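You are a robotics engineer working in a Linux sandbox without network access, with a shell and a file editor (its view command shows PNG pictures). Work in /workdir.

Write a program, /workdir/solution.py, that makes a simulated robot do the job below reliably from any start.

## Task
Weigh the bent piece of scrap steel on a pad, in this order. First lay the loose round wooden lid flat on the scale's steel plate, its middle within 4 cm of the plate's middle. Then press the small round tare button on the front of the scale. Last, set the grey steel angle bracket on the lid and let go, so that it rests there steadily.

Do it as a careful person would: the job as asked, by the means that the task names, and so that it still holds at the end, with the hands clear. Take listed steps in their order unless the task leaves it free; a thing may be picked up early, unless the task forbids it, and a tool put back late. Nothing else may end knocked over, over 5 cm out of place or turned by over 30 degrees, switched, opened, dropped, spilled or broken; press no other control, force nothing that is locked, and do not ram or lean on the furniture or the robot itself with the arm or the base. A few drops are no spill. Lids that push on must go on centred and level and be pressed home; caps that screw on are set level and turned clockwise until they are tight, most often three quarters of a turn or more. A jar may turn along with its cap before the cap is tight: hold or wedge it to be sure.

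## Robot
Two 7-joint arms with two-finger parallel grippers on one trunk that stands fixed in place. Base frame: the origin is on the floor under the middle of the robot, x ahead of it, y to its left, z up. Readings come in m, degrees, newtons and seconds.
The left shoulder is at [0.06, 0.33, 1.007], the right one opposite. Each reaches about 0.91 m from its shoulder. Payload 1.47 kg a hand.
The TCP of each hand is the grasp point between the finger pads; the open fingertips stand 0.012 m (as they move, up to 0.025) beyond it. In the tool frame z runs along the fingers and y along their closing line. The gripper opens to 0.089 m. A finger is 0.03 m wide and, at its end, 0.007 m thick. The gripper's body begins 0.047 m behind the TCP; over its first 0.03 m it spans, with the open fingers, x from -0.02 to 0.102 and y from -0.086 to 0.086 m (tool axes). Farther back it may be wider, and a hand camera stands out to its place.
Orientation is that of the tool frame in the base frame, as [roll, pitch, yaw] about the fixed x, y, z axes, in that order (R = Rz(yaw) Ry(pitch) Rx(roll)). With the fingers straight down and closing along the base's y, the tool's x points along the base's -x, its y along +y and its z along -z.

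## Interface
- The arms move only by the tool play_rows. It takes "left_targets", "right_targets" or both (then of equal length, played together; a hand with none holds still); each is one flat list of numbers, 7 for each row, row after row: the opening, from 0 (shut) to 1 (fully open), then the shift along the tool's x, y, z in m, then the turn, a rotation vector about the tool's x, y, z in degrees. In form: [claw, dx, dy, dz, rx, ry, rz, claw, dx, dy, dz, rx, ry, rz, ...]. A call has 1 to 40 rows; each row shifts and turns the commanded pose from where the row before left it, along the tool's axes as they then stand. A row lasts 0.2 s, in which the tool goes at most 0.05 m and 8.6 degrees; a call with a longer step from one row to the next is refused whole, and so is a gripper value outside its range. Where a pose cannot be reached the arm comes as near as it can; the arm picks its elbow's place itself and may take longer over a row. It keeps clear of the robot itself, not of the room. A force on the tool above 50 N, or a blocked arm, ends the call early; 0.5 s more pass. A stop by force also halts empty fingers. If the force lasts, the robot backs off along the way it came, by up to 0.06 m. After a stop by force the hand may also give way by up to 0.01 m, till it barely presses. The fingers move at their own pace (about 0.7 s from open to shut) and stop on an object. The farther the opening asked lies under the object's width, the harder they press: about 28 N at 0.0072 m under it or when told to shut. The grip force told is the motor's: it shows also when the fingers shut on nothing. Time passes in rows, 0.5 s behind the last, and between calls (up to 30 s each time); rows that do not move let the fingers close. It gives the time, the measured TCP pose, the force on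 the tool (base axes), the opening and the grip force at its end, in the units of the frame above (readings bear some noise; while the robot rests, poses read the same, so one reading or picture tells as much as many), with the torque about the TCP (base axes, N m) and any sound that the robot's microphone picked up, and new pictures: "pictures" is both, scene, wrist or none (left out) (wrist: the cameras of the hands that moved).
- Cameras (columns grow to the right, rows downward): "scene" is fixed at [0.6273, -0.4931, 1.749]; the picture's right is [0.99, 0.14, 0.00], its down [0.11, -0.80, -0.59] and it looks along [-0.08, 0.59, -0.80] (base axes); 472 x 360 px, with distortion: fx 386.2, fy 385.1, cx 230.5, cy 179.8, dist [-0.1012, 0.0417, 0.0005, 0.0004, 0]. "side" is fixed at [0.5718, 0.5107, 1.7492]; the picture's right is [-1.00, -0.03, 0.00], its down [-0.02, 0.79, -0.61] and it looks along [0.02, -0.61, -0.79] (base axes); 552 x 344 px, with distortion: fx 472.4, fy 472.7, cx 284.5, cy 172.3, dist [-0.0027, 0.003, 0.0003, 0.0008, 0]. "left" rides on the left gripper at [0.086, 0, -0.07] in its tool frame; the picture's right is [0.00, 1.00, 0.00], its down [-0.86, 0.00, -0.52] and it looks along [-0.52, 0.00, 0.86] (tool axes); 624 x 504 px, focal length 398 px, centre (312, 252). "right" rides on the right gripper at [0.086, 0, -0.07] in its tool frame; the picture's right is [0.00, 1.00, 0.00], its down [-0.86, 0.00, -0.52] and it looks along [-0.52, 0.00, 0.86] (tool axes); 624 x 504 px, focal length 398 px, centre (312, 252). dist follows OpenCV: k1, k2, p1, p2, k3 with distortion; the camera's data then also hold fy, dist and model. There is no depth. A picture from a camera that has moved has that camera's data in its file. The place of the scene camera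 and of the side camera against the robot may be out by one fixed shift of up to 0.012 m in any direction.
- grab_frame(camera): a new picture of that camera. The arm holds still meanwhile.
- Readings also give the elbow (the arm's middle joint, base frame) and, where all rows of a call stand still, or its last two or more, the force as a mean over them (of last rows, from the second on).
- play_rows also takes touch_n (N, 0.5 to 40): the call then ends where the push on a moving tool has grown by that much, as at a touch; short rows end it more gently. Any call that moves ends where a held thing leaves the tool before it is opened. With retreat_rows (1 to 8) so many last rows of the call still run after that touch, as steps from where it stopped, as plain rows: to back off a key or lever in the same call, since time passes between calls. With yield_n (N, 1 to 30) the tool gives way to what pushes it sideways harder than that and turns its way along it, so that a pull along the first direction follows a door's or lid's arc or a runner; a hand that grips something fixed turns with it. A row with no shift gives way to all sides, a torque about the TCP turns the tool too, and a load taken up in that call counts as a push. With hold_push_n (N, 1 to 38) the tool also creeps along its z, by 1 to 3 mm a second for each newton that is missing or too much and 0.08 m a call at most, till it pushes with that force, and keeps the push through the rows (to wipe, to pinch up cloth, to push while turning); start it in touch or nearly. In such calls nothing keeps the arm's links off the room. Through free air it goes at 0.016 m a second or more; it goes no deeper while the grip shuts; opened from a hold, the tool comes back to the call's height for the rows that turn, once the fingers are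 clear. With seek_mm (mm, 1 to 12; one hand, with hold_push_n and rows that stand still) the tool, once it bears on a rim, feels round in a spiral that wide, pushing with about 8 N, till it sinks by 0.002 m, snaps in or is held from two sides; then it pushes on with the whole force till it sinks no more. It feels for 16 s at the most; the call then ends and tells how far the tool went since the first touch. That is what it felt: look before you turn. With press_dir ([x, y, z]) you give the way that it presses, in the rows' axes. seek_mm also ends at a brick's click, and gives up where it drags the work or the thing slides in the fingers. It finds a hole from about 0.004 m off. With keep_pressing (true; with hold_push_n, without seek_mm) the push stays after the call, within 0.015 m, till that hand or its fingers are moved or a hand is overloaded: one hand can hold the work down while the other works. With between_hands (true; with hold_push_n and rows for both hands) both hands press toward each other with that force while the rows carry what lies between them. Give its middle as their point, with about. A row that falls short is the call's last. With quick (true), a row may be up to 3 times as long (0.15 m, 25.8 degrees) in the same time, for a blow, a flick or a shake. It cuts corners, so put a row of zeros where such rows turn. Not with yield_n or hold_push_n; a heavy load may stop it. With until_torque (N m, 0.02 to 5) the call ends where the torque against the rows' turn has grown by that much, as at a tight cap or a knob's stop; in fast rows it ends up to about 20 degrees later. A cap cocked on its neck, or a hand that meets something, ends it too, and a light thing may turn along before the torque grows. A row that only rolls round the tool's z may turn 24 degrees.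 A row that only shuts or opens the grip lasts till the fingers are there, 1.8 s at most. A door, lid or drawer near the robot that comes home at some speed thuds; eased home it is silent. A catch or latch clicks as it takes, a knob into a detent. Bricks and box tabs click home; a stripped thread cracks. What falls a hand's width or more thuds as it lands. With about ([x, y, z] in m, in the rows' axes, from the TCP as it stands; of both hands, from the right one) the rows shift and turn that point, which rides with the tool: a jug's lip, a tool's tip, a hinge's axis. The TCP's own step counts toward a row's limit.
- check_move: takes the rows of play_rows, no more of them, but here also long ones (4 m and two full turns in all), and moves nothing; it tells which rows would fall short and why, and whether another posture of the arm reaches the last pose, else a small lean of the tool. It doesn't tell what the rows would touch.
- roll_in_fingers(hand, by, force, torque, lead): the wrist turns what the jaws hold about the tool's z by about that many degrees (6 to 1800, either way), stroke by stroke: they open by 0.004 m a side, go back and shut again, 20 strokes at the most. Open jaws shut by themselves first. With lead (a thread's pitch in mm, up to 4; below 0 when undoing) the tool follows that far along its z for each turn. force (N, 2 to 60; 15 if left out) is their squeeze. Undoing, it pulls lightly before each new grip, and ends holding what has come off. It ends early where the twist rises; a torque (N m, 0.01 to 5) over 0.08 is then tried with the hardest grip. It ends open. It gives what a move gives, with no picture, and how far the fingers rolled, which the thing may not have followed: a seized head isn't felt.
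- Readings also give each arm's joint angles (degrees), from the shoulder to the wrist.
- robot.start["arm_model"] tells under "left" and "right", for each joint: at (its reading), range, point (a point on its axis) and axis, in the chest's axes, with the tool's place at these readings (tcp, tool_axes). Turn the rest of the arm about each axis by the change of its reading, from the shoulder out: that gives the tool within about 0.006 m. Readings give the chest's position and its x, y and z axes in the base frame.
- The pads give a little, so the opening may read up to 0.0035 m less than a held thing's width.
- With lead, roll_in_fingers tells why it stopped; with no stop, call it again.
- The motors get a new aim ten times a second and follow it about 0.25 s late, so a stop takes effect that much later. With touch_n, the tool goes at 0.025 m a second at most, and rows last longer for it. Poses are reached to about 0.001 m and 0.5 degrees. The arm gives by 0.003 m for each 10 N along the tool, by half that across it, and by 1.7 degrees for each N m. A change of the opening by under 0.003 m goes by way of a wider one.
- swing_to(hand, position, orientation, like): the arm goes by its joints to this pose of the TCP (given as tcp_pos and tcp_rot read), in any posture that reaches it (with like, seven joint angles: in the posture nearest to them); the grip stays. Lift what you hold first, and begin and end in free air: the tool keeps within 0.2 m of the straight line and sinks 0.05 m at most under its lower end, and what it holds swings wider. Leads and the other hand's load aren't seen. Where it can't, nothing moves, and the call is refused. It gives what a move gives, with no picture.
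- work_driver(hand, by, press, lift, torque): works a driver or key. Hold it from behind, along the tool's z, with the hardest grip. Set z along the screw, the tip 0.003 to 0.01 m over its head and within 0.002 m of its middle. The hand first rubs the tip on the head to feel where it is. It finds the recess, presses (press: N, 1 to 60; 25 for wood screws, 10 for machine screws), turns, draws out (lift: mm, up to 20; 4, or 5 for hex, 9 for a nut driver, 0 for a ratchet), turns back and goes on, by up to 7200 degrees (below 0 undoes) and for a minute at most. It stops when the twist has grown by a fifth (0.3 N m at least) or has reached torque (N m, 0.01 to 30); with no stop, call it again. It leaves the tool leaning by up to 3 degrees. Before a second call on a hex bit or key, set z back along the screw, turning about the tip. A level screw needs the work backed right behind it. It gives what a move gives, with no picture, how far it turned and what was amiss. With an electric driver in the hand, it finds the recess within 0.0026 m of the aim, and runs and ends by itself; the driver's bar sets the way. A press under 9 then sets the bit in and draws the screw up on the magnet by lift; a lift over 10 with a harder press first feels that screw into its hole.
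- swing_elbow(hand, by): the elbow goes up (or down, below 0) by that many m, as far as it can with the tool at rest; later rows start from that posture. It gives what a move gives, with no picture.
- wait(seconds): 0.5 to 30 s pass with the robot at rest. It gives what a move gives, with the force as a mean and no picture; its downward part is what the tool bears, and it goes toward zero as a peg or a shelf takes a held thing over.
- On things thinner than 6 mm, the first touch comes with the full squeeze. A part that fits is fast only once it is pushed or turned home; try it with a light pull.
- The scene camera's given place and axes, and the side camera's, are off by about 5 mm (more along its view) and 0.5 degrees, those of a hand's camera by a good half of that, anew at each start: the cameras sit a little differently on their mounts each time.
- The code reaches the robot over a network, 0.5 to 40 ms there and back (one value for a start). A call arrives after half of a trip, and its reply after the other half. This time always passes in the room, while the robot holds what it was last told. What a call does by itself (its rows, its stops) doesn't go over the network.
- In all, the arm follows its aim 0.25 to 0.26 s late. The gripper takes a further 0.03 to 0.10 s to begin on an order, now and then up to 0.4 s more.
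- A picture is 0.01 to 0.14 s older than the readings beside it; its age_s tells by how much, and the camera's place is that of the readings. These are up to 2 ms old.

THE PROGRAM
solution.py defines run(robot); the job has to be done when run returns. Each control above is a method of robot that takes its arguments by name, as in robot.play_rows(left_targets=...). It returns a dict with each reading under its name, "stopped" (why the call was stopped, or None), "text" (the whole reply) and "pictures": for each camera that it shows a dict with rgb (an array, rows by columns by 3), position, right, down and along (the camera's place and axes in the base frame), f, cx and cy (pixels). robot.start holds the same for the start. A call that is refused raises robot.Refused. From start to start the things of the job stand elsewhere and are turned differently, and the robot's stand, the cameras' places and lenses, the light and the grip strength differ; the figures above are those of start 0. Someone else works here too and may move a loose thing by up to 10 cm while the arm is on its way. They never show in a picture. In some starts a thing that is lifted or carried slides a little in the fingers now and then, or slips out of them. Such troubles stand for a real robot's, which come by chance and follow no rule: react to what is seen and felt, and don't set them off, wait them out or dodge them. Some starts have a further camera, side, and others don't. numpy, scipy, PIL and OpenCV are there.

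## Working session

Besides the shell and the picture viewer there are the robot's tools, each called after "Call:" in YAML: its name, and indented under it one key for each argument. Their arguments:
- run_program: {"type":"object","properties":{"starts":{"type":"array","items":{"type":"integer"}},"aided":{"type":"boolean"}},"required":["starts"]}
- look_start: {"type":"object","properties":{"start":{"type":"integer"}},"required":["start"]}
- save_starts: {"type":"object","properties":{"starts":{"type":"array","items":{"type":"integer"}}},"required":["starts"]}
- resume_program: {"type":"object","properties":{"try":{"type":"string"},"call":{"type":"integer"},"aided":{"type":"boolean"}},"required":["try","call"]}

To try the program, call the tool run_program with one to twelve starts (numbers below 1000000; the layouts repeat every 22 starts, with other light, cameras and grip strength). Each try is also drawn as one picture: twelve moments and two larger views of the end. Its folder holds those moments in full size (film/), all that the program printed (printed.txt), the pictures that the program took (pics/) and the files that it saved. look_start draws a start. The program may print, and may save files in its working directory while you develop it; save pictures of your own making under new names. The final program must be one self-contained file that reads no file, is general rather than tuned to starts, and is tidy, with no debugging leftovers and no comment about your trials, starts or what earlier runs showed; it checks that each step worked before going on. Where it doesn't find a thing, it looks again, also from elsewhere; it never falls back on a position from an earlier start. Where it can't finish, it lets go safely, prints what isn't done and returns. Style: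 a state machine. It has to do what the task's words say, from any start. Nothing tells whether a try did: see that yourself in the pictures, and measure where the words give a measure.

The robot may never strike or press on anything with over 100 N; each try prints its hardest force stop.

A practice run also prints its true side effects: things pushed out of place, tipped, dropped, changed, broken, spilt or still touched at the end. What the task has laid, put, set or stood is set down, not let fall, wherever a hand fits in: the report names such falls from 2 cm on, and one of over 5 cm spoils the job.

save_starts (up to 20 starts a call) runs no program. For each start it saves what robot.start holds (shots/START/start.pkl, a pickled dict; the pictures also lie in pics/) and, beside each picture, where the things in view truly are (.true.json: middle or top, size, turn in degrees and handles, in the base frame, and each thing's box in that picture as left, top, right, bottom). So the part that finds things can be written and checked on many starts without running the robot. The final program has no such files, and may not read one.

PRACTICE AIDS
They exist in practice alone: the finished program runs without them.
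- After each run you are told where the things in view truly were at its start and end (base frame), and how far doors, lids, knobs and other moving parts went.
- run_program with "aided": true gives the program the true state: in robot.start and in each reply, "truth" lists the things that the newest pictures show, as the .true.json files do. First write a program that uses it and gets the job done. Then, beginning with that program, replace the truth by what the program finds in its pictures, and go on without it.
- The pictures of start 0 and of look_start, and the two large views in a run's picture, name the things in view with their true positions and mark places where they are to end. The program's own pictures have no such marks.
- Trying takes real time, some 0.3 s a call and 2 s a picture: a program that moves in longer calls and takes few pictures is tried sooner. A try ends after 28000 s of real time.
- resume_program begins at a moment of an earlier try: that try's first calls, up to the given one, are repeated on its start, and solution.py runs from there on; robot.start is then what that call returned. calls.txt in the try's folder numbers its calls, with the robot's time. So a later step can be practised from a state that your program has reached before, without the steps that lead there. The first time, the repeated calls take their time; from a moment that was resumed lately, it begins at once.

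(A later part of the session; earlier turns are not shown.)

Call:
run_program:
  starts: [1012,1013,1014,1015,1016,1017,1018,1019,1020,1021,1022]

```text
start 1012: the program ran to its end; ended at 256 s after 163 calls; force stops 0; side effects: none; picture: runs/025_start1012/film.png
truly, at the start (base frame, m): lid middle [0.51, -0.15, 0.913], turned 90.0 degrees; sample scale pan top [0.83, 0.07, 1.005], turned -90.0 degrees; sample scale tare button middle [0.666, 0.01, 0.964], slid to -0.0 (shut 0.0, open 0.002); steel angle bracket middle [0.502, 0.115, 0.922], turned 34.0 degrees; batch ticket middle [0.5, -0.3, 0.9], turned -94.0 degrees; sponge middle [0.49, 0.0, 0.916]
truly, at the end (base frame, m): lid middle [0.829, 0.07, 1.018], turned 89.0 degrees; sample scale pan top [0.83, 0.07, 1.005], turned -90.0 degrees; sample scale tare button middle [0.666, 0.01, 0.964], slid to -0.0 (shut 0.0, open 0.002); steel angle bracket middle [0.831, 0.07, 1.053], turned 96.0 degrees
truly, parts that move: sample scale tare button slides from 0 (shut) to 2 (open) mm: -0 at the start, -0 to 2 on the way, -0 at the end; spray bottle trigger turns from 0 (shut) to 20 (open) degrees: -0 at the start, -0 to -0 on the way, -0 at the end; left sample bench drawer slides from 0 (shut) to 415 (open) mm: 0 at the start, 0 to 0 on the way, 0 at the end
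Done: the lid is on the plate, the scale is tared and the bracket rests on the lid.

start 1013: the program ran to its end; ended at 284 s after 167 calls; force stops 0; side effects: none; picture: runs/025_start1013/film.png
truly, at the start (base frame, m): lid middle [0.46, -0.25, 0.913], turned 90.0 degrees; sample scale pan top [0.78, -0.03, 1.005], turned -90.0 degrees; sample scale tare button middle [0.616, -0.09, 0.964], slid to -0.0 (shut 0.0, open 0.002); steel angle bracket middle [0.486, 0.056, 0.922], turned -126.0 degrees; sponge middle [0.44, -0.1, 0.916]; batch ticket middle [0.45, -0.4, 0.9], turned -94.0 degrees
truly, at the end (base frame, m): lid middle [0.778, -0.027, 1.018], turned 89.0 degrees; sample scale pan top [0.78, -0.03, 1.005], turned -90.0 degrees; sample scale tare button middle [0.616, -0.09, 0.964], slid to -0.0 (shut 0.0, open 0.002); steel angle bracket middle [0.779, -0.027, 1.053], turned -92.0 degrees; lid middle [0.62, -0.64, 1.09], turned -180.0 degrees
truly, parts that move: sample scale tare button slides from 0 (shut) to 2 (open) mm: -0 at the start, -0 to 2 on the way, -0 at the end; spray bottle trigger turns from 0 (shut) to 20 (open) degrees: -0 at the start, -0 to -0 on the way, -0 at the end; left sample bench drawer slides from 0 (shut) to 415 (open) mm: 0 at the start, 0 to 0 on the way, 0 at the end
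Done: the lid is on the plate, the scale is tared and the bracket rests on the lid.

start 1014: the program ran to its end; ended at 252 s after 160 calls; force stops 0; side effects: none; picture: runs/025_start1014/film.png
truly, at the start (base frame, m): lid middle [0.46, -0.15, 0.913], turned 90.0 degrees; sample scale pan top [0.78, 0.07, 1.005], turned -90.0 degrees; sample scale tare button middle [0.616, 0.01, 0.964], slid to -0.0 (shut 0.0, open 0.002); steel angle bracket middle [0.362, -0.044, 0.922], turned -103.0 degrees; sponge middle [0.44, 0.0, 0.916]; batch ticket middle [0.45, -0.3, 0.9], turned -94.0 degrees
truly, at the end (base frame, m): lid middle [0.781, 0.071, 1.018], turned 88.0 degrees; sample scale pan top [0.78, 0.07, 1.005], turned -90.0 degrees; sample scale tare button middle [0.616, 0.01, 0.964], slid to -0.0 (shut 0.0, open 0.002); steel angle bracket middle [0.782, 0.07, 1.053], turned -135.0 degrees; lid middle [0.62, -0.54, 1.09], turned -180.0 degrees
truly, parts that move: sample scale tare button slides from 0 (shut) to 2 (open) mm: -0 at the start, -0 to 2 on the way, -0 at the end; spray bottle trigger turns from 0 (shut) to 20 (open) degrees: -0 at the start, -0 to -0 on the way, -0 at the end; left sample bench drawer slides from 0 (shut) to 415 (open) mm: 0 at the start, 0 to 0 on the way, 0 at the end
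Done: the lid is on the plate, the scale is tared and the bracket rests on the lid.

start 1015: the program ran to its end; ended at 266 s after 160 calls; force stops 0; side effects: none; picture: runs/025_start1015/film.png
truly, at the start (base frame, m): lid middle [0.537, 0.255, 0.913], turned 135.0 degrees; sample scale pan top [0.608, 0.636, 1.005], turned -45.0 degrees; sample scale tare button middle [0.535, 0.478, 0.964], slid to -0.0 (shut 0.0, open 0.002); steel angle bracket middle [0.265, 0.392, 0.922], turned 164.0 degrees; sponge middle [0.417, 0.346, 0.916]
truly, at the end (base frame, m): lid middle [0.606, 0.636, 1.018], turned 134.0 degrees; sample scale pan top [0.608, 0.636, 1.005], turned -45.0 degrees; sample scale tare button middle [0.535, 0.478, 0.964], slid to -0.0 (shut 0.0, open 0.002); steel angle bracket middle [0.611, 0.638, 1.053], turned -86.0 degrees
truly, parts that move: sample scale tare button slides from 0 (shut) to 2 (open) mm: -0 at the start, -0 to 2 on the way, -0 at the end; spray bottle trigger turns from 0 (shut) to 20 (open) degrees: -0 at the start, -0 to -0 on the way, -0 at the end; left sample bench drawer slides from 0 (shut) to 415 (open) mm: 0 at the start, 0 to 0 on the way, 0 at the end
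Done: the lid is on the plate, the scale is tared and the bracket rests on the lid.

start 1016: the program ran to its end; ended at 272 s after 163 calls; force stops 0; side effects: none; picture: runs/025_start1016/film.png
truly, at the start (base frame, m): lid middle [0.51, -0.2, 0.913], turned 90.0 degrees; sample scale pan top [0.83, 0.02, 1.005], turned -90.0 degrees; sample scale tare button middle [0.666, -0.04, 0.964], slid to -0.0 (shut 0.0, open 0.002); steel angle bracket middle [0.507, 0.172, 0.922], turned -81.0 degrees; sponge middle [0.49, -0.05, 0.916]; batch ticket middle [0.5, -0.35, 0.9], turned -94.0 degrees
truly, at the end (base frame, m): lid middle [0.83, 0.019, 1.018], turned 90.0 degrees; sample scale pan top [0.83, 0.02, 1.005], turned -90.0 degrees; sample scale tare button middle [0.666, -0.04, 0.964], slid to -0.0 (shut 0.0, open 0.002); steel angle bracket middle [0.832, 0.018, 1.053], turned -112.0 degrees
truly, parts that move: sample scale tare button slides from 0 (shut) to 2 (open) mm: -0 at the start, -0 to 2 on the way, -0 at the end; spray bottle trigger turns from 0 (shut) to 20 (open) degrees: -0 at the start, -0 to -0 on the way, -0 at the end; left sample bench drawer slides from 0 (shut) to 415 (open) mm: 0 at the start, 0 to 0 on the way, 0 at the end
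Done: the lid is on the plate, the scale is tared and the bracket rests on the lid.

start 1017: the program ran to its end; ended at 268 s after 161 calls; force stops 0; side effects: none; picture: runs/025_start1017/film.png
truly, at the start (base frame, m): lid middle [0.51, -0.2, 0.913], turned 90.0 degrees; sample scale pan top [0.83, 0.02, 1.005], turned -90.0 degrees; sample scale tare button middle [0.666, -0.04, 0.964], slid to -0.0 (shut 0.0, open 0.002); steel angle bracket middle [0.523, 0.115, 0.922], turned -5.0 degrees; sponge middle [0.49, -0.05, 0.916]; batch ticket middle [0.5, -0.35, 0.9], turned -94.0 degrees
truly, at the end (base frame, m): lid middle [0.833, 0.024, 1.018], turned 88.0 degrees; sample scale pan top [0.83, 0.02, 1.005], turned -90.0 degrees; sample scale tare button middle [0.666, -0.04, 0.964], slid to -0.0 (shut 0.0, open 0.002); steel angle bracket middle [0.835, 0.021, 1.053], turned -112.0 degrees
truly, parts that move: sample scale tare button slides from 0 (shut) to 2 (open) mm: -0 at the start, -0 to 2 on the way, -0 at the end; spray bottle trigger turns from 0 (shut) to 20 (open) degrees: -0 at the start, -0 to -0 on the way, -0 at the end; left sample bench drawer slides from 0 (shut) to 415 (open) mm: 0 at the start, 0 to 0 on the way, 0 at the end
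Done: the lid is on the plate, the scale is tared and the bracket rests on the lid.

start 1018: the program ran to its end; ended at 288 s after 165 calls; force stops 0; side effects: none; picture: runs/025_start1018/film.png
truly, at the start (base frame, m): lid middle [0.46, -0.25, 0.913], turned 90.0 degrees; sample scale pan top [0.78, -0.03, 1.005], turned -90.0 degrees; sample scale tare button middle [0.616, -0.09, 0.964], slid to -0.0 (shut 0.0, open 0.002); steel angle bracket middle [0.494, 0.007, 0.922], turned 43.0 degrees; sponge middle [0.44, -0.1, 0.916]; batch ticket middle [0.45, -0.4, 0.9], turned -94.0 degrees
truly, at the end (base frame, m): lid middle [0.777, -0.03, 1.018], turned 88.0 degrees; sample scale pan top [0.78, -0.03, 1.005], turned -90.0 degrees; sample scale tare button middle [0.616, -0.09, 0.964], slid to -0.0 (shut 0.0, open 0.002); steel angle bracket middle [0.776, -0.028, 1.053], turned -92.0 degrees; lid middle [0.62, -0.64, 1.09], turned -180.0 degrees
truly, parts that move: sample scale tare button slides from 0 (shut) to 2 (open) mm: -0 at the start, -0 to 2 on the way, -0 at the end; spray bottle trigger turns from 0 (shut) to 20 (open) degrees: -0 at the start, -0 to -0 on the way, -0 at the end; left sample bench drawer slides from 0 (shut) to 415 (open) mm: 0 at the start, 0 to 0 on the way, 0 at the end
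Done: the lid is on the plate, the scale is tared and the bracket rests on the lid.

start 1019: the program ran to its end; ended at 289 s after 165 calls; force stops 0; side effects: none; picture: runs/025_start1019/film.png
truly, at the start (base frame, m): lid middle [0.31, -0.1, 0.913], turned 90.0 degrees; sample scale pan top [0.63, 0.12, 1.005], turned -90.0 degrees; sample scale tare button middle [0.466, 0.06, 0.964], slid to -0.0 (shut 0.0, open 0.002); steel angle bracket middle [0.255, 0.166, 0.922], turned -162.0 degrees; rubber stamp middle [0.53, -0.17, 0.939], turned -90.0 degrees; sponge middle [0.29, 0.05, 0.916]; batch ticket middle [0.3, -0.25, 0.9], turned -94.0 degrees; ink pad middle [0.51, -0.31, 0.908], turned -90.0 degrees; spray bottle trigger middle [0.73, -0.113, 1.125], turned to -0.0 degrees (shut 0.0, open 20.0); sample scale middle [0.61, 0.12, 1.11], turned -90.0 degrees; spray bottle middle [0.73, -0.15, 1.035], turned -90.0 degrees; lid middle [0.47, -0.49, 1.09], turned -180.0 degrees; sample jar middle [0.679, -0.317, 0.982], turned -130.0 degrees; deionised water jug middle [0.47, -0.49, 0.999], turned -180.0 degrees
truly, at the end (base frame, m): lid middle [0.63, 0.12, 1.018], turned 88.0 degrees; sample scale pan top [0.63, 0.12, 1.005], turned -90.0 degrees; sample scale tare button middle [0.466, 0.06, 0.964], slid to -0.0 (shut 0.0, open 0.002); steel angle bracket middle [0.633, 0.121, 1.053], turned 95.0 degrees; lid middle [0.47, -0.49, 1.09], turned -180.0 degrees; measuring jug middle [0.33, -0.67, 0.972], turned -70.0 degrees; deionised water jug middle [0.47, -0.49, 0.999], turned -180.0 degrees
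truly, parts that move: sample scale tare button slides from 0 (shut) to 2 (open) mm: -0 at the start, -0 to 2 on the way, -0 at the end; spray bottle trigger turns from 0 (shut) to 20 (open) degrees: -0 at the start, -0 to -0 on the way, -0 at the end; left sample bench drawer slides from 0 (shut) to 415 (open) mm: 0 at the start, 0 to 0 on the way, 0 at the end
Done: the lid is on the plate, the scale is tared and the bracket rests on the lid.

start 1020: the program ran to its end; ended at 260 s after 163 calls; force stops 0; side effects: none; picture: runs/025_start1020/film.png
truly, at the start (base frame, m): lid middle [0.51, -0.15, 0.913], turned 90.0 degrees; sample scale pan top [0.83, 0.07, 1.005], turned -90.0 degrees; sample scale tare button middle [0.666, 0.01, 0.964], slid to -0.0 (shut 0.0, open 0.002); steel angle bracket middle [0.465, 0.198, 0.922], turned 168.0 degrees; sponge middle [0.49, 0.0, 0.916]
truly, at the end (base frame, m): lid middle [0.83, 0.07, 1.018], turned 90.0 degrees; sample scale pan top [0.83, 0.07, 1.005], turned -90.0 degrees; sample scale tare button middle [0.666, 0.01, 0.964], slid to -0.0 (shut 0.0, open 0.002); steel angle bracket middle [0.832, 0.07, 1.053], turned 71.0 degrees
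truly, parts that move: sample scale tare button slides from 0 (shut) to 2 (open) mm: -0 at the start, -0 to 2 on the way, -0 at the end; spray bottle trigger turns from 0 (shut) to 20 (open) degrees: -0 at the start, -0 to -0 on the way, -0 at the end; left sample bench drawer slides from 0 (shut) to 415 (open) mm: 0 at the start, 0 to 0 on the way, 0 at the end
Done: the lid is on the plate, the scale is tared and the bracket rests on the lid.

start 1021: the program ran to its end; ended at 251 s after 162 calls; force stops 0; side effects: none; picture: runs/025_start1021/film.png
truly, at the start (base frame, m): lid middle [0.56, -0.15, 0.913], turned 90.0 degrees; sample scale pan top [0.88, 0.07, 1.005], turned -90.0 degrees; sample scale tare button middle [0.716, 0.01, 0.964], slid to -0.0 (shut 0.0, open 0.002); steel angle bracket middle [0.624, 0.094, 0.922], turned 98.0 degrees; sponge middle [0.54, 0.0, 0.916]; batch ticket middle [0.55, -0.3, 0.9], turned -94.0 degrees
truly, at the end (base frame, m): lid middle [0.877, 0.071, 1.018], turned 90.0 degrees; sample scale pan top [0.88, 0.07, 1.005], turned -90.0 degrees; sample scale tare button middle [0.716, 0.01, 0.964], slid to -0.0 (shut 0.0, open 0.002); steel angle bracket middle [0.878, 0.073, 1.053], turned 72.0 degrees
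truly, parts that move: sample scale tare button slides from 0 (shut) to 2 (open) mm: -0 at the start, -0 to 2 on the way, -0 at the end; spray bottle trigger turns from 0 (shut) to 20 (open) degrees: -0 at the start, -0 to -0 on the way, -0 at the end; left sample bench drawer slides from 0 (shut) to 415 (open) mm: 0 at the start, 0 to 0 on the way, 0 at the end
Done: the lid is on the plate, the scale is tared and the bracket rests on the lid.

start 1022: the program ran to its end; ended at 262 s after 164 calls; force stops 0; side effects: none; picture: runs/025_start1022/film.png
truly, at the start (base frame, m): lid middle [0.51, -0.15, 0.913], turned 90.0 degrees; sample scale pan top [0.83, 0.07, 1.005], turned -90.0 degrees; sample scale tare button middle [0.666, 0.01, 0.964], slid to -0.0 (shut 0.0, open 0.002); steel angle bracket middle [0.553, 0.155, 0.922], turned -16.0 degrees; sponge middle [0.49, 0.0, 0.916]; batch ticket middle [0.5, -0.3, 0.9], turned -94.0 degrees
truly, at the end (base frame, m): lid middle [0.83, 0.073, 1.018], turned 90.0 degrees; sample scale pan top [0.83, 0.07, 1.005], turned -90.0 degrees; sample scale tare button middle [0.666, 0.01, 0.964], slid to -0.0 (shut 0.0, open 0.002); steel angle bracket middle [0.831, 0.072, 1.053], turned -109.0 degrees
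truly, parts that move: sample scale tare button slides from 0 (shut) to 2 (open) mm: -0 at the start, -0 to 2 on the way, -0 at the end; spray bottle trigger turns from 0 (shut) to 20 (open) degrees: -0 at the start, -0 to -0 on the way, -0 at the end; left sample bench drawer slides from 0 (shut) to 415 (open) mm: 0 at the start, 0 to 0 on the way, 0 at the end
Done: the lid is on the plate, the scale is tared and the bracket rests on the lid.
```

Call:
run_program:
  starts: [1023,1024,1025,1026,1027,1028,1029,1030,1031,1032,1033]

```text
start 1023: the program ran to its end; ended at 289 s after 165 calls; force stops 0; side effects: none; picture: runs/026_start1023/film.png
truly, at the start (base frame, m): lid middle [0.46, -0.25, 0.913], turned 90.0 degrees; sample scale pan top [0.78, -0.03, 1.005], turned -90.0 degrees; sample scale tare button middle [0.616, -0.09, 0.964], slid to -0.0 (shut 0.0, open 0.002); steel angle bracket middle [0.359, 0.077, 0.922], turned -163.0 degrees; sponge middle [0.44, -0.1, 0.916]; batch ticket middle [0.45, -0.4, 0.9], turned -94.0 degrees
truly, at the end (base frame, m): lid middle [0.779, -0.03, 1.018], turned 89.0 degrees; sample scale pan top [0.78, -0.03, 1.005], turned -90.0 degrees; sample scale tare button middle [0.616, -0.09, 0.964], slid to -0.0 (shut 0.0, open 0.002); steel angle bracket middle [0.782, -0.029, 1.053], turned 113.0 degrees; lid middle [0.62, -0.64, 1.09], turned -180.0 degrees
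truly, parts that move: sample scale tare button slides from 0 (shut) to 2 (open) mm: -0 at the start, -0 to 2 on the way, -0 at the end; spray bottle trigger turns from 0 (shut) to 20 (open) degrees: -0 at the start, -0 to -0 on the way, -0 at the end; left sample bench drawer slides from 0 (shut) to 415 (open) mm: 0 at the start, 0 to 0 on the way, 0 at the end
Done: the lid is on the plate, the scale is tared and the bracket rests on the lid.

start 1024: the program ran to its end; ended at 267 s after 158 calls; force stops 0; side effects: none; picture: runs/026_start1024/film.png
truly, at the start (base frame, m): lid middle [0.502, 0.219, 0.913], turned 135.0 degrees; sample scale pan top [0.573, 0.601, 1.005], turned -45.0 degrees; sample scale tare button middle [0.5, 0.443, 0.964], slid to -0.0 (shut 0.0, open 0.002); steel angle bracket middle [0.27, 0.443, 0.922], turned 54.0 degrees; sample scale middle [0.559, 0.587, 1.11], turned -45.0 degrees; sponge middle [0.382, 0.311, 0.916]; spray bottle trigger middle [0.808, 0.507, 1.125], turned to -0.0 degrees (shut 0.0, open 20.0); rubber stamp middle [0.707, 0.325, 0.939], turned -45.0 degrees
truly, at the end (base frame, m): lid middle [0.569, 0.6, 1.018], turned 136.0 degrees; sample scale pan top [0.573, 0.601, 1.005], turned -45.0 degrees; sample scale tare button middle [0.5, 0.443, 0.964], slid to -0.0 (shut 0.0, open 0.002); steel angle bracket middle [0.567, 0.6, 1.053], turned -88.0 degrees
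truly, parts that move: sample scale tare button slides from 0 (shut) to 2 (open) mm: -0 at the start, -0 to 2 on the way, -0 at the end; spray bottle trigger turns from 0 (shut) to 20 (open) degrees: -0 at the start, -0 to -0 on the way, -0 at the end; left sample bench drawer slides from 0 (shut) to 415 (open) mm: 0 at the start, 0 to 0 on the way, 0 at the end
Done: the lid is on the plate, the scale is tared and the bracket rests on the lid.

start 1025: the program ran to its end; ended at 270 s after 161 calls; force stops 0; side effects: none; picture: runs/026_start1025/film.png
truly, at the start (base frame, m): lid middle [0.46, -0.15, 0.913], turned 90.0 degrees; sample scale pan top [0.78, 0.07, 1.005], turned -90.0 degrees; sample scale tare button middle [0.616, 0.01, 0.964], slid to -0.0 (shut 0.0, open 0.002); steel angle bracket middle [0.38, 0.103, 0.922], turned -141.0 degrees; sponge middle [0.44, 0.0, 0.916]
truly, at the end (base frame, m): lid middle [0.778, 0.071, 1.018], turned 84.0 degrees; sample scale pan top [0.78, 0.07, 1.005], turned -90.0 degrees; sample scale tare button middle [0.616, 0.01, 0.964], slid to -0.0 (shut 0.0, open 0.002); steel angle bracket middle [0.779, 0.07, 1.053], turned -135.0 degrees; lid middle [0.62, -0.54, 1.09], turned -180.0 degrees
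truly, parts that move: sample scale tare button slides from 0 (shut) to 2 (open) mm: -0 at the start, -0 to 2 on the way, -0 at the end; spray bottle trigger turns from 0 (shut) to 20 (open) degrees: -0 at the start, -0 to -0 on the way, -0 at the end; left sample bench drawer slides from 0 (shut) to 415 (open) mm: 0 at the start, 0 to 0 on the way, 0 at the end
Done: the lid is on the plate, the scale is tared and the bracket rests on the lid.

start 1026: the program ran to its end; ended at 265 s after 163 calls; force stops 0; side effects: none; picture: runs/026_start1026/film.png
truly, at the start (base frame, m): lid middle [0.51, -0.2, 0.913], turned 90.0 degrees; sample scale pan top [0.83, 0.02, 1.005], turned -90.0 degrees; sample scale tare button middle [0.666, -0.04, 0.964], slid to -0.0 (shut 0.0, open 0.002); steel angle bracket middle [0.576, 0.093, 0.922], turned -17.0 degrees; sponge middle [0.49, -0.05, 0.916]; batch ticket middle [0.5, -0.35, 0.9], turned -94.0 degrees
truly, at the end (base frame, m): lid middle [0.832, 0.021, 1.018], turned 80.0 degrees; sample scale pan top [0.83, 0.02, 1.005], turned -90.0 degrees; sample scale tare button middle [0.666, -0.04, 0.964], slid to -0.0 (shut 0.0, open 0.002); steel angle bracket middle [0.834, 0.021, 1.053], turned 4.0 degrees
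truly, parts that move: sample scale tare button slides from 0 (shut) to 2 (open) mm: -0 at the start, -0 to 2 on the way, -0 at the end; spray bottle trigger turns from 0 (shut) to 20 (open) degrees: -0 at the start, -0 to -0 on the way, -0 at the end; left sample bench drawer slides from 0 (shut) to 415 (open) mm: 0 at the start, 0 to 0 on the way, 0 at the end
Done: the lid is on the plate, the scale is tared and the bracket rests on the lid.

start 1027: the program ran to its end; ended at 274 s after 161 calls; force stops 0; side effects: none; picture: runs/026_start1027/film.png
truly, at the start (base frame, m): lid middle [0.46, -0.15, 0.913], turned 90.0 degrees; sample scale pan top [0.78, 0.07, 1.005], turned -90.0 degrees; sample scale tare button middle [0.616, 0.01, 0.964], slid to -0.0 (shut 0.0, open 0.002); steel angle bracket middle [0.39, 0.103, 0.922], turned -170.0 degrees; sponge middle [0.44, 0.0, 0.916]
truly, at the end (base frame, m): lid middle [0.781, 0.071, 1.018], turned 80.0 degrees; sample scale pan top [0.78, 0.07, 1.005], turned -90.0 degrees; sample scale tare button middle [0.616, 0.01, 0.964], slid to -0.0 (shut 0.0, open 0.002); steel angle bracket middle [0.782, 0.069, 1.053], turned -110.0 degrees; lid middle [0.62, -0.54, 1.09], turned -180.0 degrees
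truly, parts that move: sample scale tare button slides from 0 (shut) to 2 (open) mm: -0 at the start, -0 to 2 on the way, -0 at the end; spray bottle trigger turns from 0 (shut) to 20 (open) degrees: -0 at the start, -0 to -0 on the way, -0 at the end; left sample bench drawer slides from 0 (shut) to 415 (open) mm: 0 at the start, 0 to 0 on the way, 0 at the end
Done: the lid is on the plate, the scale is tared and the bracket rests on the lid.

start 1028: the program ran to its end; ended at 270 s after 162 calls; force stops 0; side effects: none; picture: runs/026_start1028/film.png
truly, at the start (base frame, m): lid middle [0.51, -0.2, 0.913], turned 90.0 degrees; sample scale pan top [0.83, 0.02, 1.005], turned -90.0 degrees; sample scale tare button middle [0.666, -0.04, 0.964], slid to -0.0 (shut 0.0, open 0.002); steel angle bracket middle [0.543, 0.165, 0.922], turned -153.0 degrees; sponge middle [0.49, -0.05, 0.916]; batch ticket middle [0.5, -0.35, 0.9], turned -94.0 degrees
truly, at the end (base frame, m): lid middle [0.828, 0.022, 1.018], turned 89.0 degrees; sample scale pan top [0.83, 0.02, 1.005], turned -90.0 degrees; sample scale tare button middle [0.666, -0.04, 0.964], slid to -0.0 (shut 0.0, open 0.002); steel angle bracket middle [0.829, 0.022, 1.053], turned -113.0 degrees
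truly, parts that move: sample scale tare button slides from 0 (shut) to 2 (open) mm: -0 at the start, -0 to 2 on the way, -0 at the end; spray bottle trigger turns from 0 (shut) to 20 (open) degrees: -0 at the start, -0 to -0 on the way, -0 at the end; left sample bench drawer slides from 0 (shut) to 415 (open) mm: 0 at the start, 0 to 0 on the way, 0 at the end
Done: the lid is on the plate, the scale is tared and the bracket rests on the lid.

start 1029: the program ran to its end; ended at 268 s after 161 calls; force stops 0; side effects: none; picture: runs/026_start1029/film.png
truly, at the start (base frame, m): lid middle [0.46, -0.25, 0.913], turned 90.0 degrees; sample scale pan top [0.78, -0.03, 1.005], turned -90.0 degrees; sample scale tare button middle [0.616, -0.09, 0.964], slid to -0.0 (shut 0.0, open 0.002); steel angle bracket middle [0.414, 0.09, 0.922], turned -13.0 degrees; sponge middle [0.44, -0.1, 0.916]; batch ticket middle [0.45, -0.4, 0.9], turned -94.0 degrees
truly, at the end (base frame, m): lid middle [0.778, -0.028, 1.018], turned 89.0 degrees; sample scale pan top [0.78, -0.03, 1.005], turned -90.0 degrees; sample scale tare button middle [0.616, -0.09, 0.964], slid to -0.0 (shut 0.0, open 0.002); steel angle bracket middle [0.777, -0.027, 1.053], turned -92.0 degrees; lid middle [0.62, -0.64, 1.09], turned -180.0 degrees
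truly, parts that move: sample scale tare button slides from 0 (shut) to 2 (open) mm: -0 at the start, -0 to 2 on the way, -0 at the end; spray bottle trigger turns from 0 (shut) to 20 (open) degrees: -0 at the start, -0 to -0 on the way, -0 at the end; left sample bench drawer slides from 0 (shut) to 415 (open) mm: 0 at the start, 0 to 0 on the way, 0 at the end
Done: the lid is on the plate, the scale is tared and the bracket rests on the lid.

start 1030: the program ran to its end; ended at 266 s after 161 calls; force stops 0; side effects: none; picture: runs/026_start1030/film.png
truly, at the start (base frame, m): lid middle [0.46, -0.25, 0.913], turned 90.0 degrees; sample scale pan top [0.78, -0.03, 1.005], turned -90.0 degrees; sample scale tare button middle [0.616, -0.09, 0.964], slid to -0.0 (shut 0.0, open 0.002); steel angle bracket middle [0.478, 0.105, 0.922], turned -52.0 degrees; sponge middle [0.44, -0.1, 0.916]; batch ticket middle [0.45, -0.4, 0.9], turned -94.0 degrees; rubber stamp middle [0.68, -0.32, 0.939], turned -90.0 degrees
truly, at the end (base frame, m): lid middle [0.778, -0.029, 1.018], turned 88.0 degrees; sample scale pan top [0.78, -0.03, 1.005], turned -90.0 degrees; sample scale tare button middle [0.616, -0.09, 0.964], slid to -0.0 (shut 0.0, open 0.002); steel angle bracket middle [0.778, -0.03, 1.053], turned -92.0 degrees; lid middle [0.62, -0.64, 1.09], turned -180.0 degrees
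truly, parts that move: sample scale tare button slides from 0 (shut) to 2 (open) mm: -0 at the start, -0 to 2 on the way, -0 at the end; spray bottle trigger turns from 0 (shut) to 20 (open) degrees: -0 at the start, -0 to -0 on the way, -0 at the end; left sample bench drawer slides from 0 (shut) to 415 (open) mm: 0 at the start, 0 to 0 on the way, 0 at the end
Done: the lid is on the plate, the scale is tared and the bracket rests on the lid.

start 1031: the program ran to its end; ended at 265 s after 161 calls; force stops 0; side effects: none; picture: runs/026_start1031/film.png
truly, at the start (base frame, m): lid middle [0.46, -0.15, 0.913], turned 90.0 degrees; sample scale pan top [0.78, 0.07, 1.005], turned -90.0 degrees; sample scale tare button middle [0.616, 0.01, 0.964], slid to -0.0 (shut 0.0, open 0.002); steel angle bracket middle [0.492, 0.131, 0.922], turned 99.0 degrees; sponge middle [0.44, 0.0, 0.916]; batch ticket middle [0.45, -0.3, 0.9], turned -94.0 degrees
truly, at the end (base frame, m): lid middle [0.78, 0.072, 1.018], turned 90.0 degrees; sample scale pan top [0.78, 0.07, 1.005], turned -90.0 degrees; sample scale tare button middle [0.616, 0.01, 0.964], slid to -0.0 (shut 0.0, open 0.002); steel angle bracket middle [0.78, 0.073, 1.053], turned 70.0 degrees; lid middle [0.62, -0.54, 1.09], turned -180.0 degrees
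truly, parts that move: sample scale tare button slides from 0 (shut) to 2 (open) mm: -0 at the start, -0 to 2 on the way, -0 at the end; spray bottle trigger turns from 0 (shut) to 20 (open) degrees: -0 at the start, -0 to -0 on the way, -0 at the end; left sample bench drawer slides from 0 (shut) to 415 (open) mm: 0 at the start, 0 to 0 on the way, 0 at the end
Done: the lid is on the plate, the scale is tared and the bracket rests on the lid.

start 1032: the program ran to its end; ended at 308 s after 190 calls; force stops 0; side effects: none; picture: runs/026_start1032/film.png
truly, at the start (base frame, m): lid middle [0.51, -0.15, 0.913], turned 90.0 degrees; sample scale pan top [0.83, 0.07, 1.005], turned -90.0 degrees; sample scale tare button middle [0.666, 0.01, 0.964], slid to -0.0 (shut 0.0, open 0.002); steel angle bracket middle [0.557, 0.215, 0.922], turned 86.0 degrees; sponge middle [0.49, 0.0, 0.916]
truly, at the end (base frame, m): lid middle [0.835, 0.073, 1.018], turned 77.0 degrees; sample scale pan top [0.83, 0.07, 1.005], turned -90.0 degrees; sample scale tare button middle [0.666, 0.01, 0.964], slid to -0.0 (shut 0.0, open 0.002); steel angle bracket middle [0.836, 0.076, 1.053], turned 118.0 degrees
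truly, parts that move: sample scale tare button slides from 0 (shut) to 2 (open) mm: -0 at the start, -0 to 2 on the way, -0 at the end; spray bottle trigger turns from 0 (shut) to 20 (open) degrees: -0 at the start, -0 to -0 on the way, -0 at the end; left sample bench drawer slides from 0 (shut) to 415 (open) mm: 0 at the start, 0 to 0 on the way, 0 at the end
pick_bracket: the bracket seems to have moved
Done: the lid is on the plate, the scale is tared and the bracket rests on the lid.

start 1033: the program ran to its end; ended at 275 s after 165 calls; force stops 0; side effects: none; picture: runs/026_start1033/film.png
truly, at the start (base frame, m): lid middle [0.51, -0.2, 0.913], turned 90.0 degrees; sample scale pan top [0.83, 0.02, 1.005], turned -90.0 degrees; sample scale tare button middle [0.666, -0.04, 0.964], slid to -0.0 (shut 0.0, open 0.002); steel angle bracket middle [0.444, 0.053, 0.922], turned -41.0 degrees; batch ticket middle [0.5, -0.35, 0.9], turned -94.0 degrees; sponge middle [0.49, -0.05, 0.916]; lid middle [0.67, -0.59, 1.09], turned -180.0 degrees; rubber stamp middle [0.73, -0.27, 0.939], turned -90.0 degrees
truly, at the end (base frame, m): lid middle [0.831, 0.021, 1.018], turned 91.0 degrees; sample scale pan top [0.83, 0.02, 1.005], turned -90.0 degrees; sample scale tare button middle [0.666, -0.04, 0.964], slid to -0.0 (shut 0.0, open 0.002); steel angle bracket middle [0.834, 0.024, 1.053], turned 68.0 degrees
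truly, parts that move: sample scale tare button slides from 0 (shut) to 2 (open) mm: -0 at the start, -0 to 2 on the way, -0 at the end; spray bottle trigger turns from 0 (shut) to 20 (open) degrees: -0 at the start, -0 to -0 on the way, -0 at the end; left sample bench drawer slides from 0 (shut) to 415 (open) mm: 0 at the start, 0 to 0 on the way, 0 at the end
Done: the lid is on the plate, the scale is tared and the bracket rests on the lid.
```

View /workdir/runs/025_start1015/film.png

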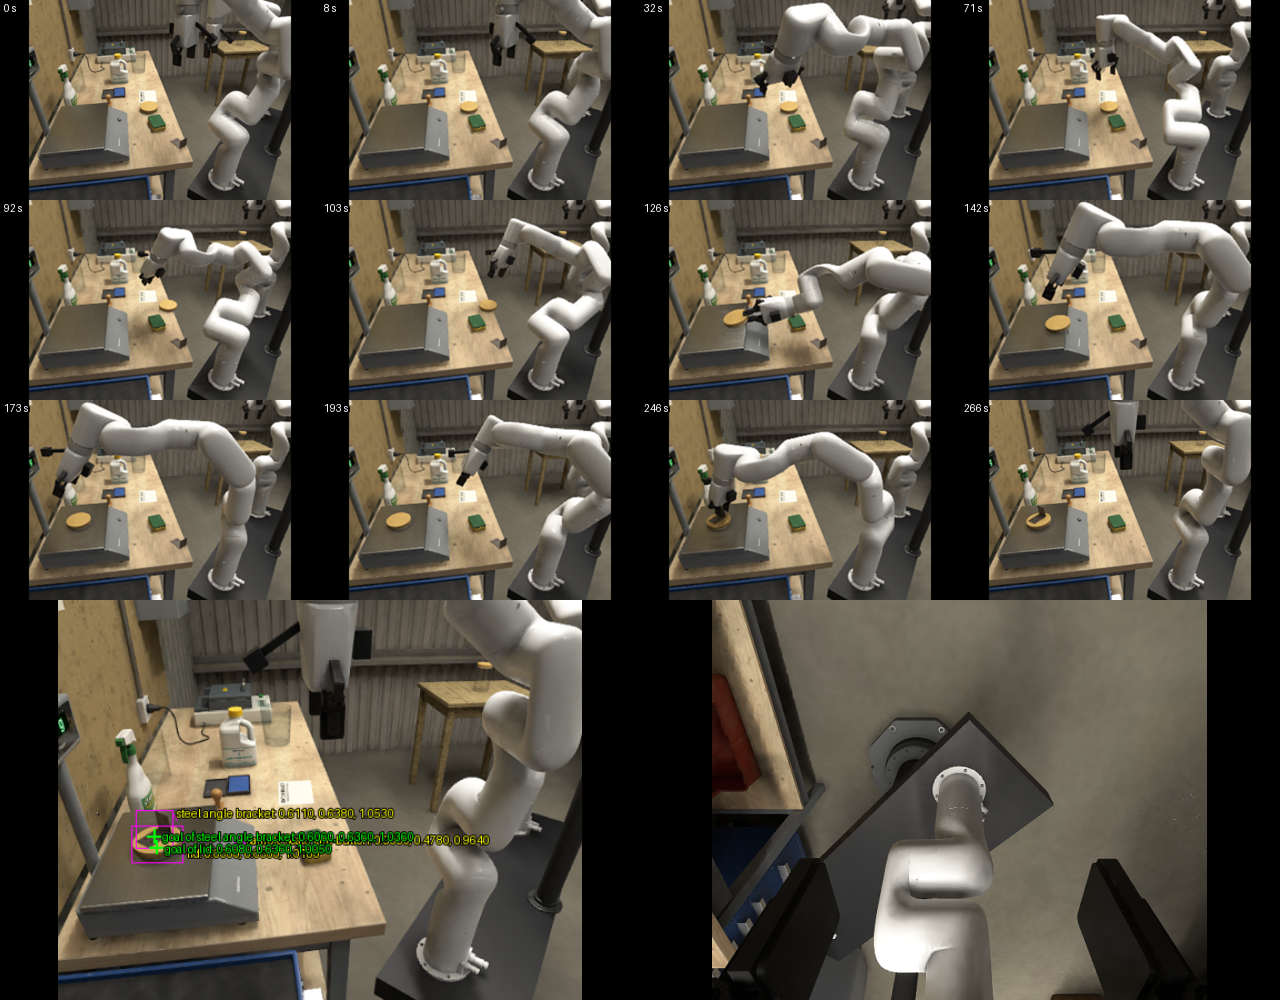

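```bash
cd /workdir/runs/026_start1032; ls; ls pics | tr '\n' ' '; echo; cat printed.txt; grep -n grab calls.txt | cut -c1-120
```

```text
calls.txt
film
film.png
pics
printed.txt
solution.py
000_left.json 000_left.png 000_right.json 000_right.png 000_scene.json 000_scene.png 000_side.json 000_side.png 002_left.json 002_left.png 004_right.json 004_right.png 005_scene.json 005_scene.png 006_side.json 006_side.png 012_right.json 012_right.png 016_right.json 016_right.png 023_left.json 023_left.png 027_left.json 027_left.png 032_left.json 032_left.png 035_left.json 035_left.png 040_left.json 040_left.png 043_left.json 043_left.png 048_left.json 048_left.png 051_left.json 051_left.png 057_left.json 057_left.png 067_left.json 067_left.png 071_left.json 071_left.png 079_left.json 079_left.png 101_left.json 101_left.png 104_left.json 104_left.png 109_left.json 109_left.png 112_left.json 112_left.png 118_left.json 118_left.png 127_left.json 127_left.png 131_left.json 131_left.png 136_left.json 136_left.png 149_left.json 149_left.png 152_left.json 152_left.png 157_left.json 157_left.png 160_left.json 160_left.png 170_right.json 170_right.png 173_right.json 173_right.png 178_right.json 178_right.png 181_right.json 181_right.png 187_right.json 187_right.png 190_right.json 190_right.png 198_right.json 198_right.png 209_right.json 209_right.png 212_right.json 212_right.png 215_right.json 215_right.png 217_right.json 217_right.png 
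pick_bracket: the bracket seems to have moved
Done: the lid is on the plate, the scale is tared and the bracket rests on the lid.
2:2 1.1 s grab_frame
4:4 2.2 s grab_frame
5:5 2.2 s grab_frame
6:6 2.3 s grab_frame
11:11 12.3 s grab_frame
14:14 15.8 s grab_frame
20:20 24.5 s grab_frame
23:23 27.9 s grab_frame
27:27 33.5 s grab_frame
30:30 36.9 s grab_frame
34:34 49.3 s grab_frame
37:37 52.3 s grab_frame
41:41 62.8 s grab_frame
44:44 65.8 s grab_frame
49:49 72.1 s grab_frame
57:57 85.5 s grab_frame
60:60 88.5 s grab_frame
67:67 98.2 s grab_frame
84:84 131.0 s grab_frame
87:87 134.0 s grab_frame
91:91 139.2 s grab_frame
94:94 143.0 s grab_frame
99:99 149.4 s grab_frame
107:107 162.7 s grab_frame
110:110 165.7 s grab_frame
115:115 171.9 s grab_frame
126:126 188.6 s grab_frame
129:129 191.6 s grab_frame
133:133 212.2 s grab_frame
136:136 215.2 s grab_frame
145:145 228.9 s grab_frame
148:148 231.9 s grab_frame
152:152 236.0 s grab_frame
155:155 239.8 s grab_frame
160:160 260.9 s grab_frame
163:163 264.0 s grab_frame
170:170 279.2 s grab_frame
180:180 293.3 s grab_frame
183:183 296.3 s grab_frame
186:186 302.4 s grab_frame
188:188 303.6 s grab_frame
```

View /workdir/runs/026_start1032/film.png

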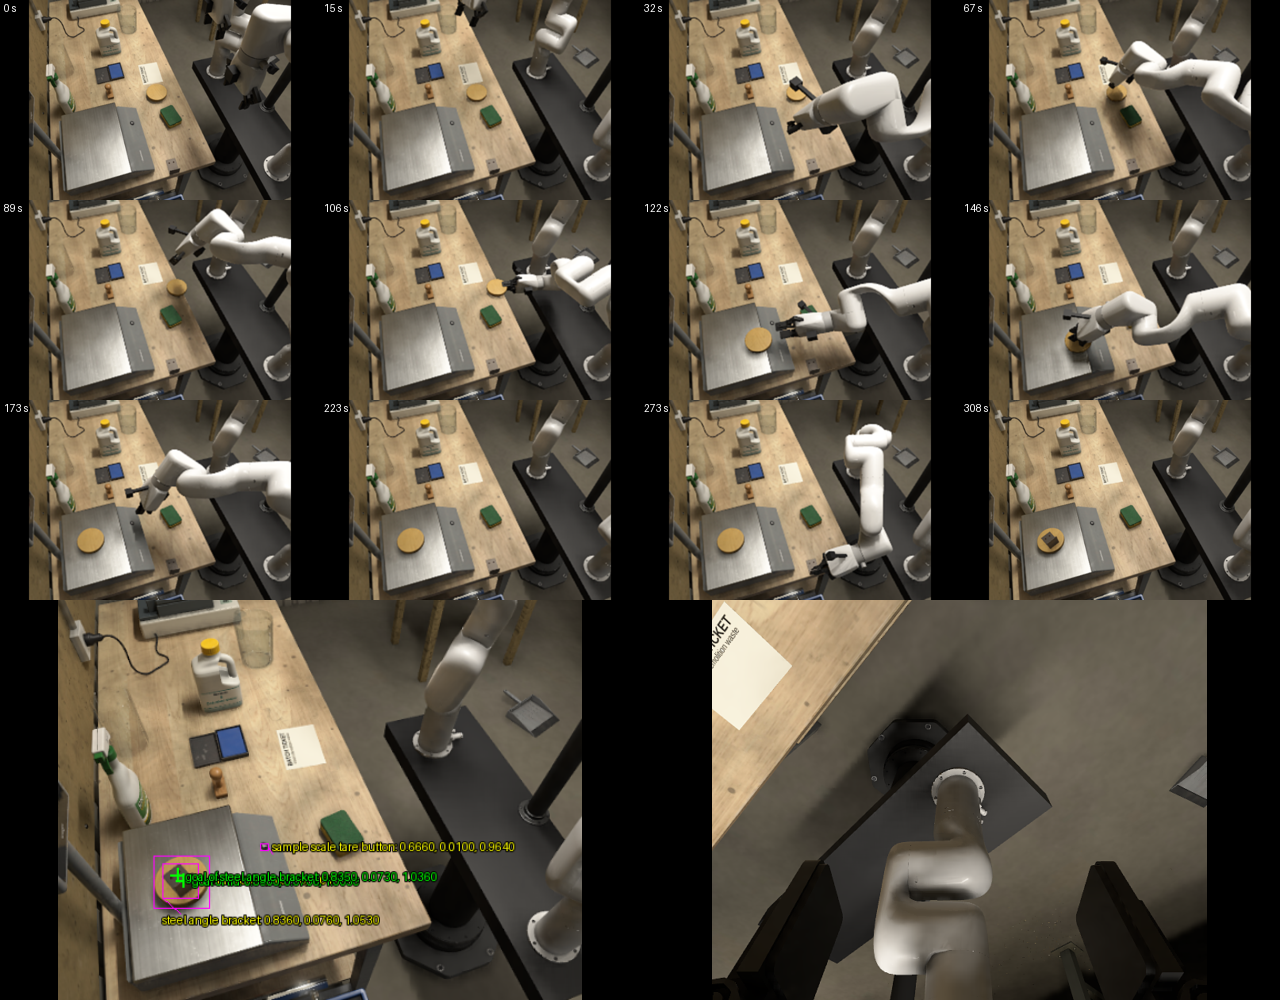

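```bash
cd /workdir/runs/026_start1032/pics; python3 -c "
import cv2,numpy as np
im=[cv2.resize(cv2.imread(f+'.png'),(416,336),interpolation=cv2.INTER_AREA) for f in ('149_left','152_left','157_left','160_left','187_right','190_right')]
cv2.imwrite('/workdir/dev/m.png',np.vstack([np.hstack(im[:3]),np.hstack(im[3:])]))"
```

```text
(no output)
```

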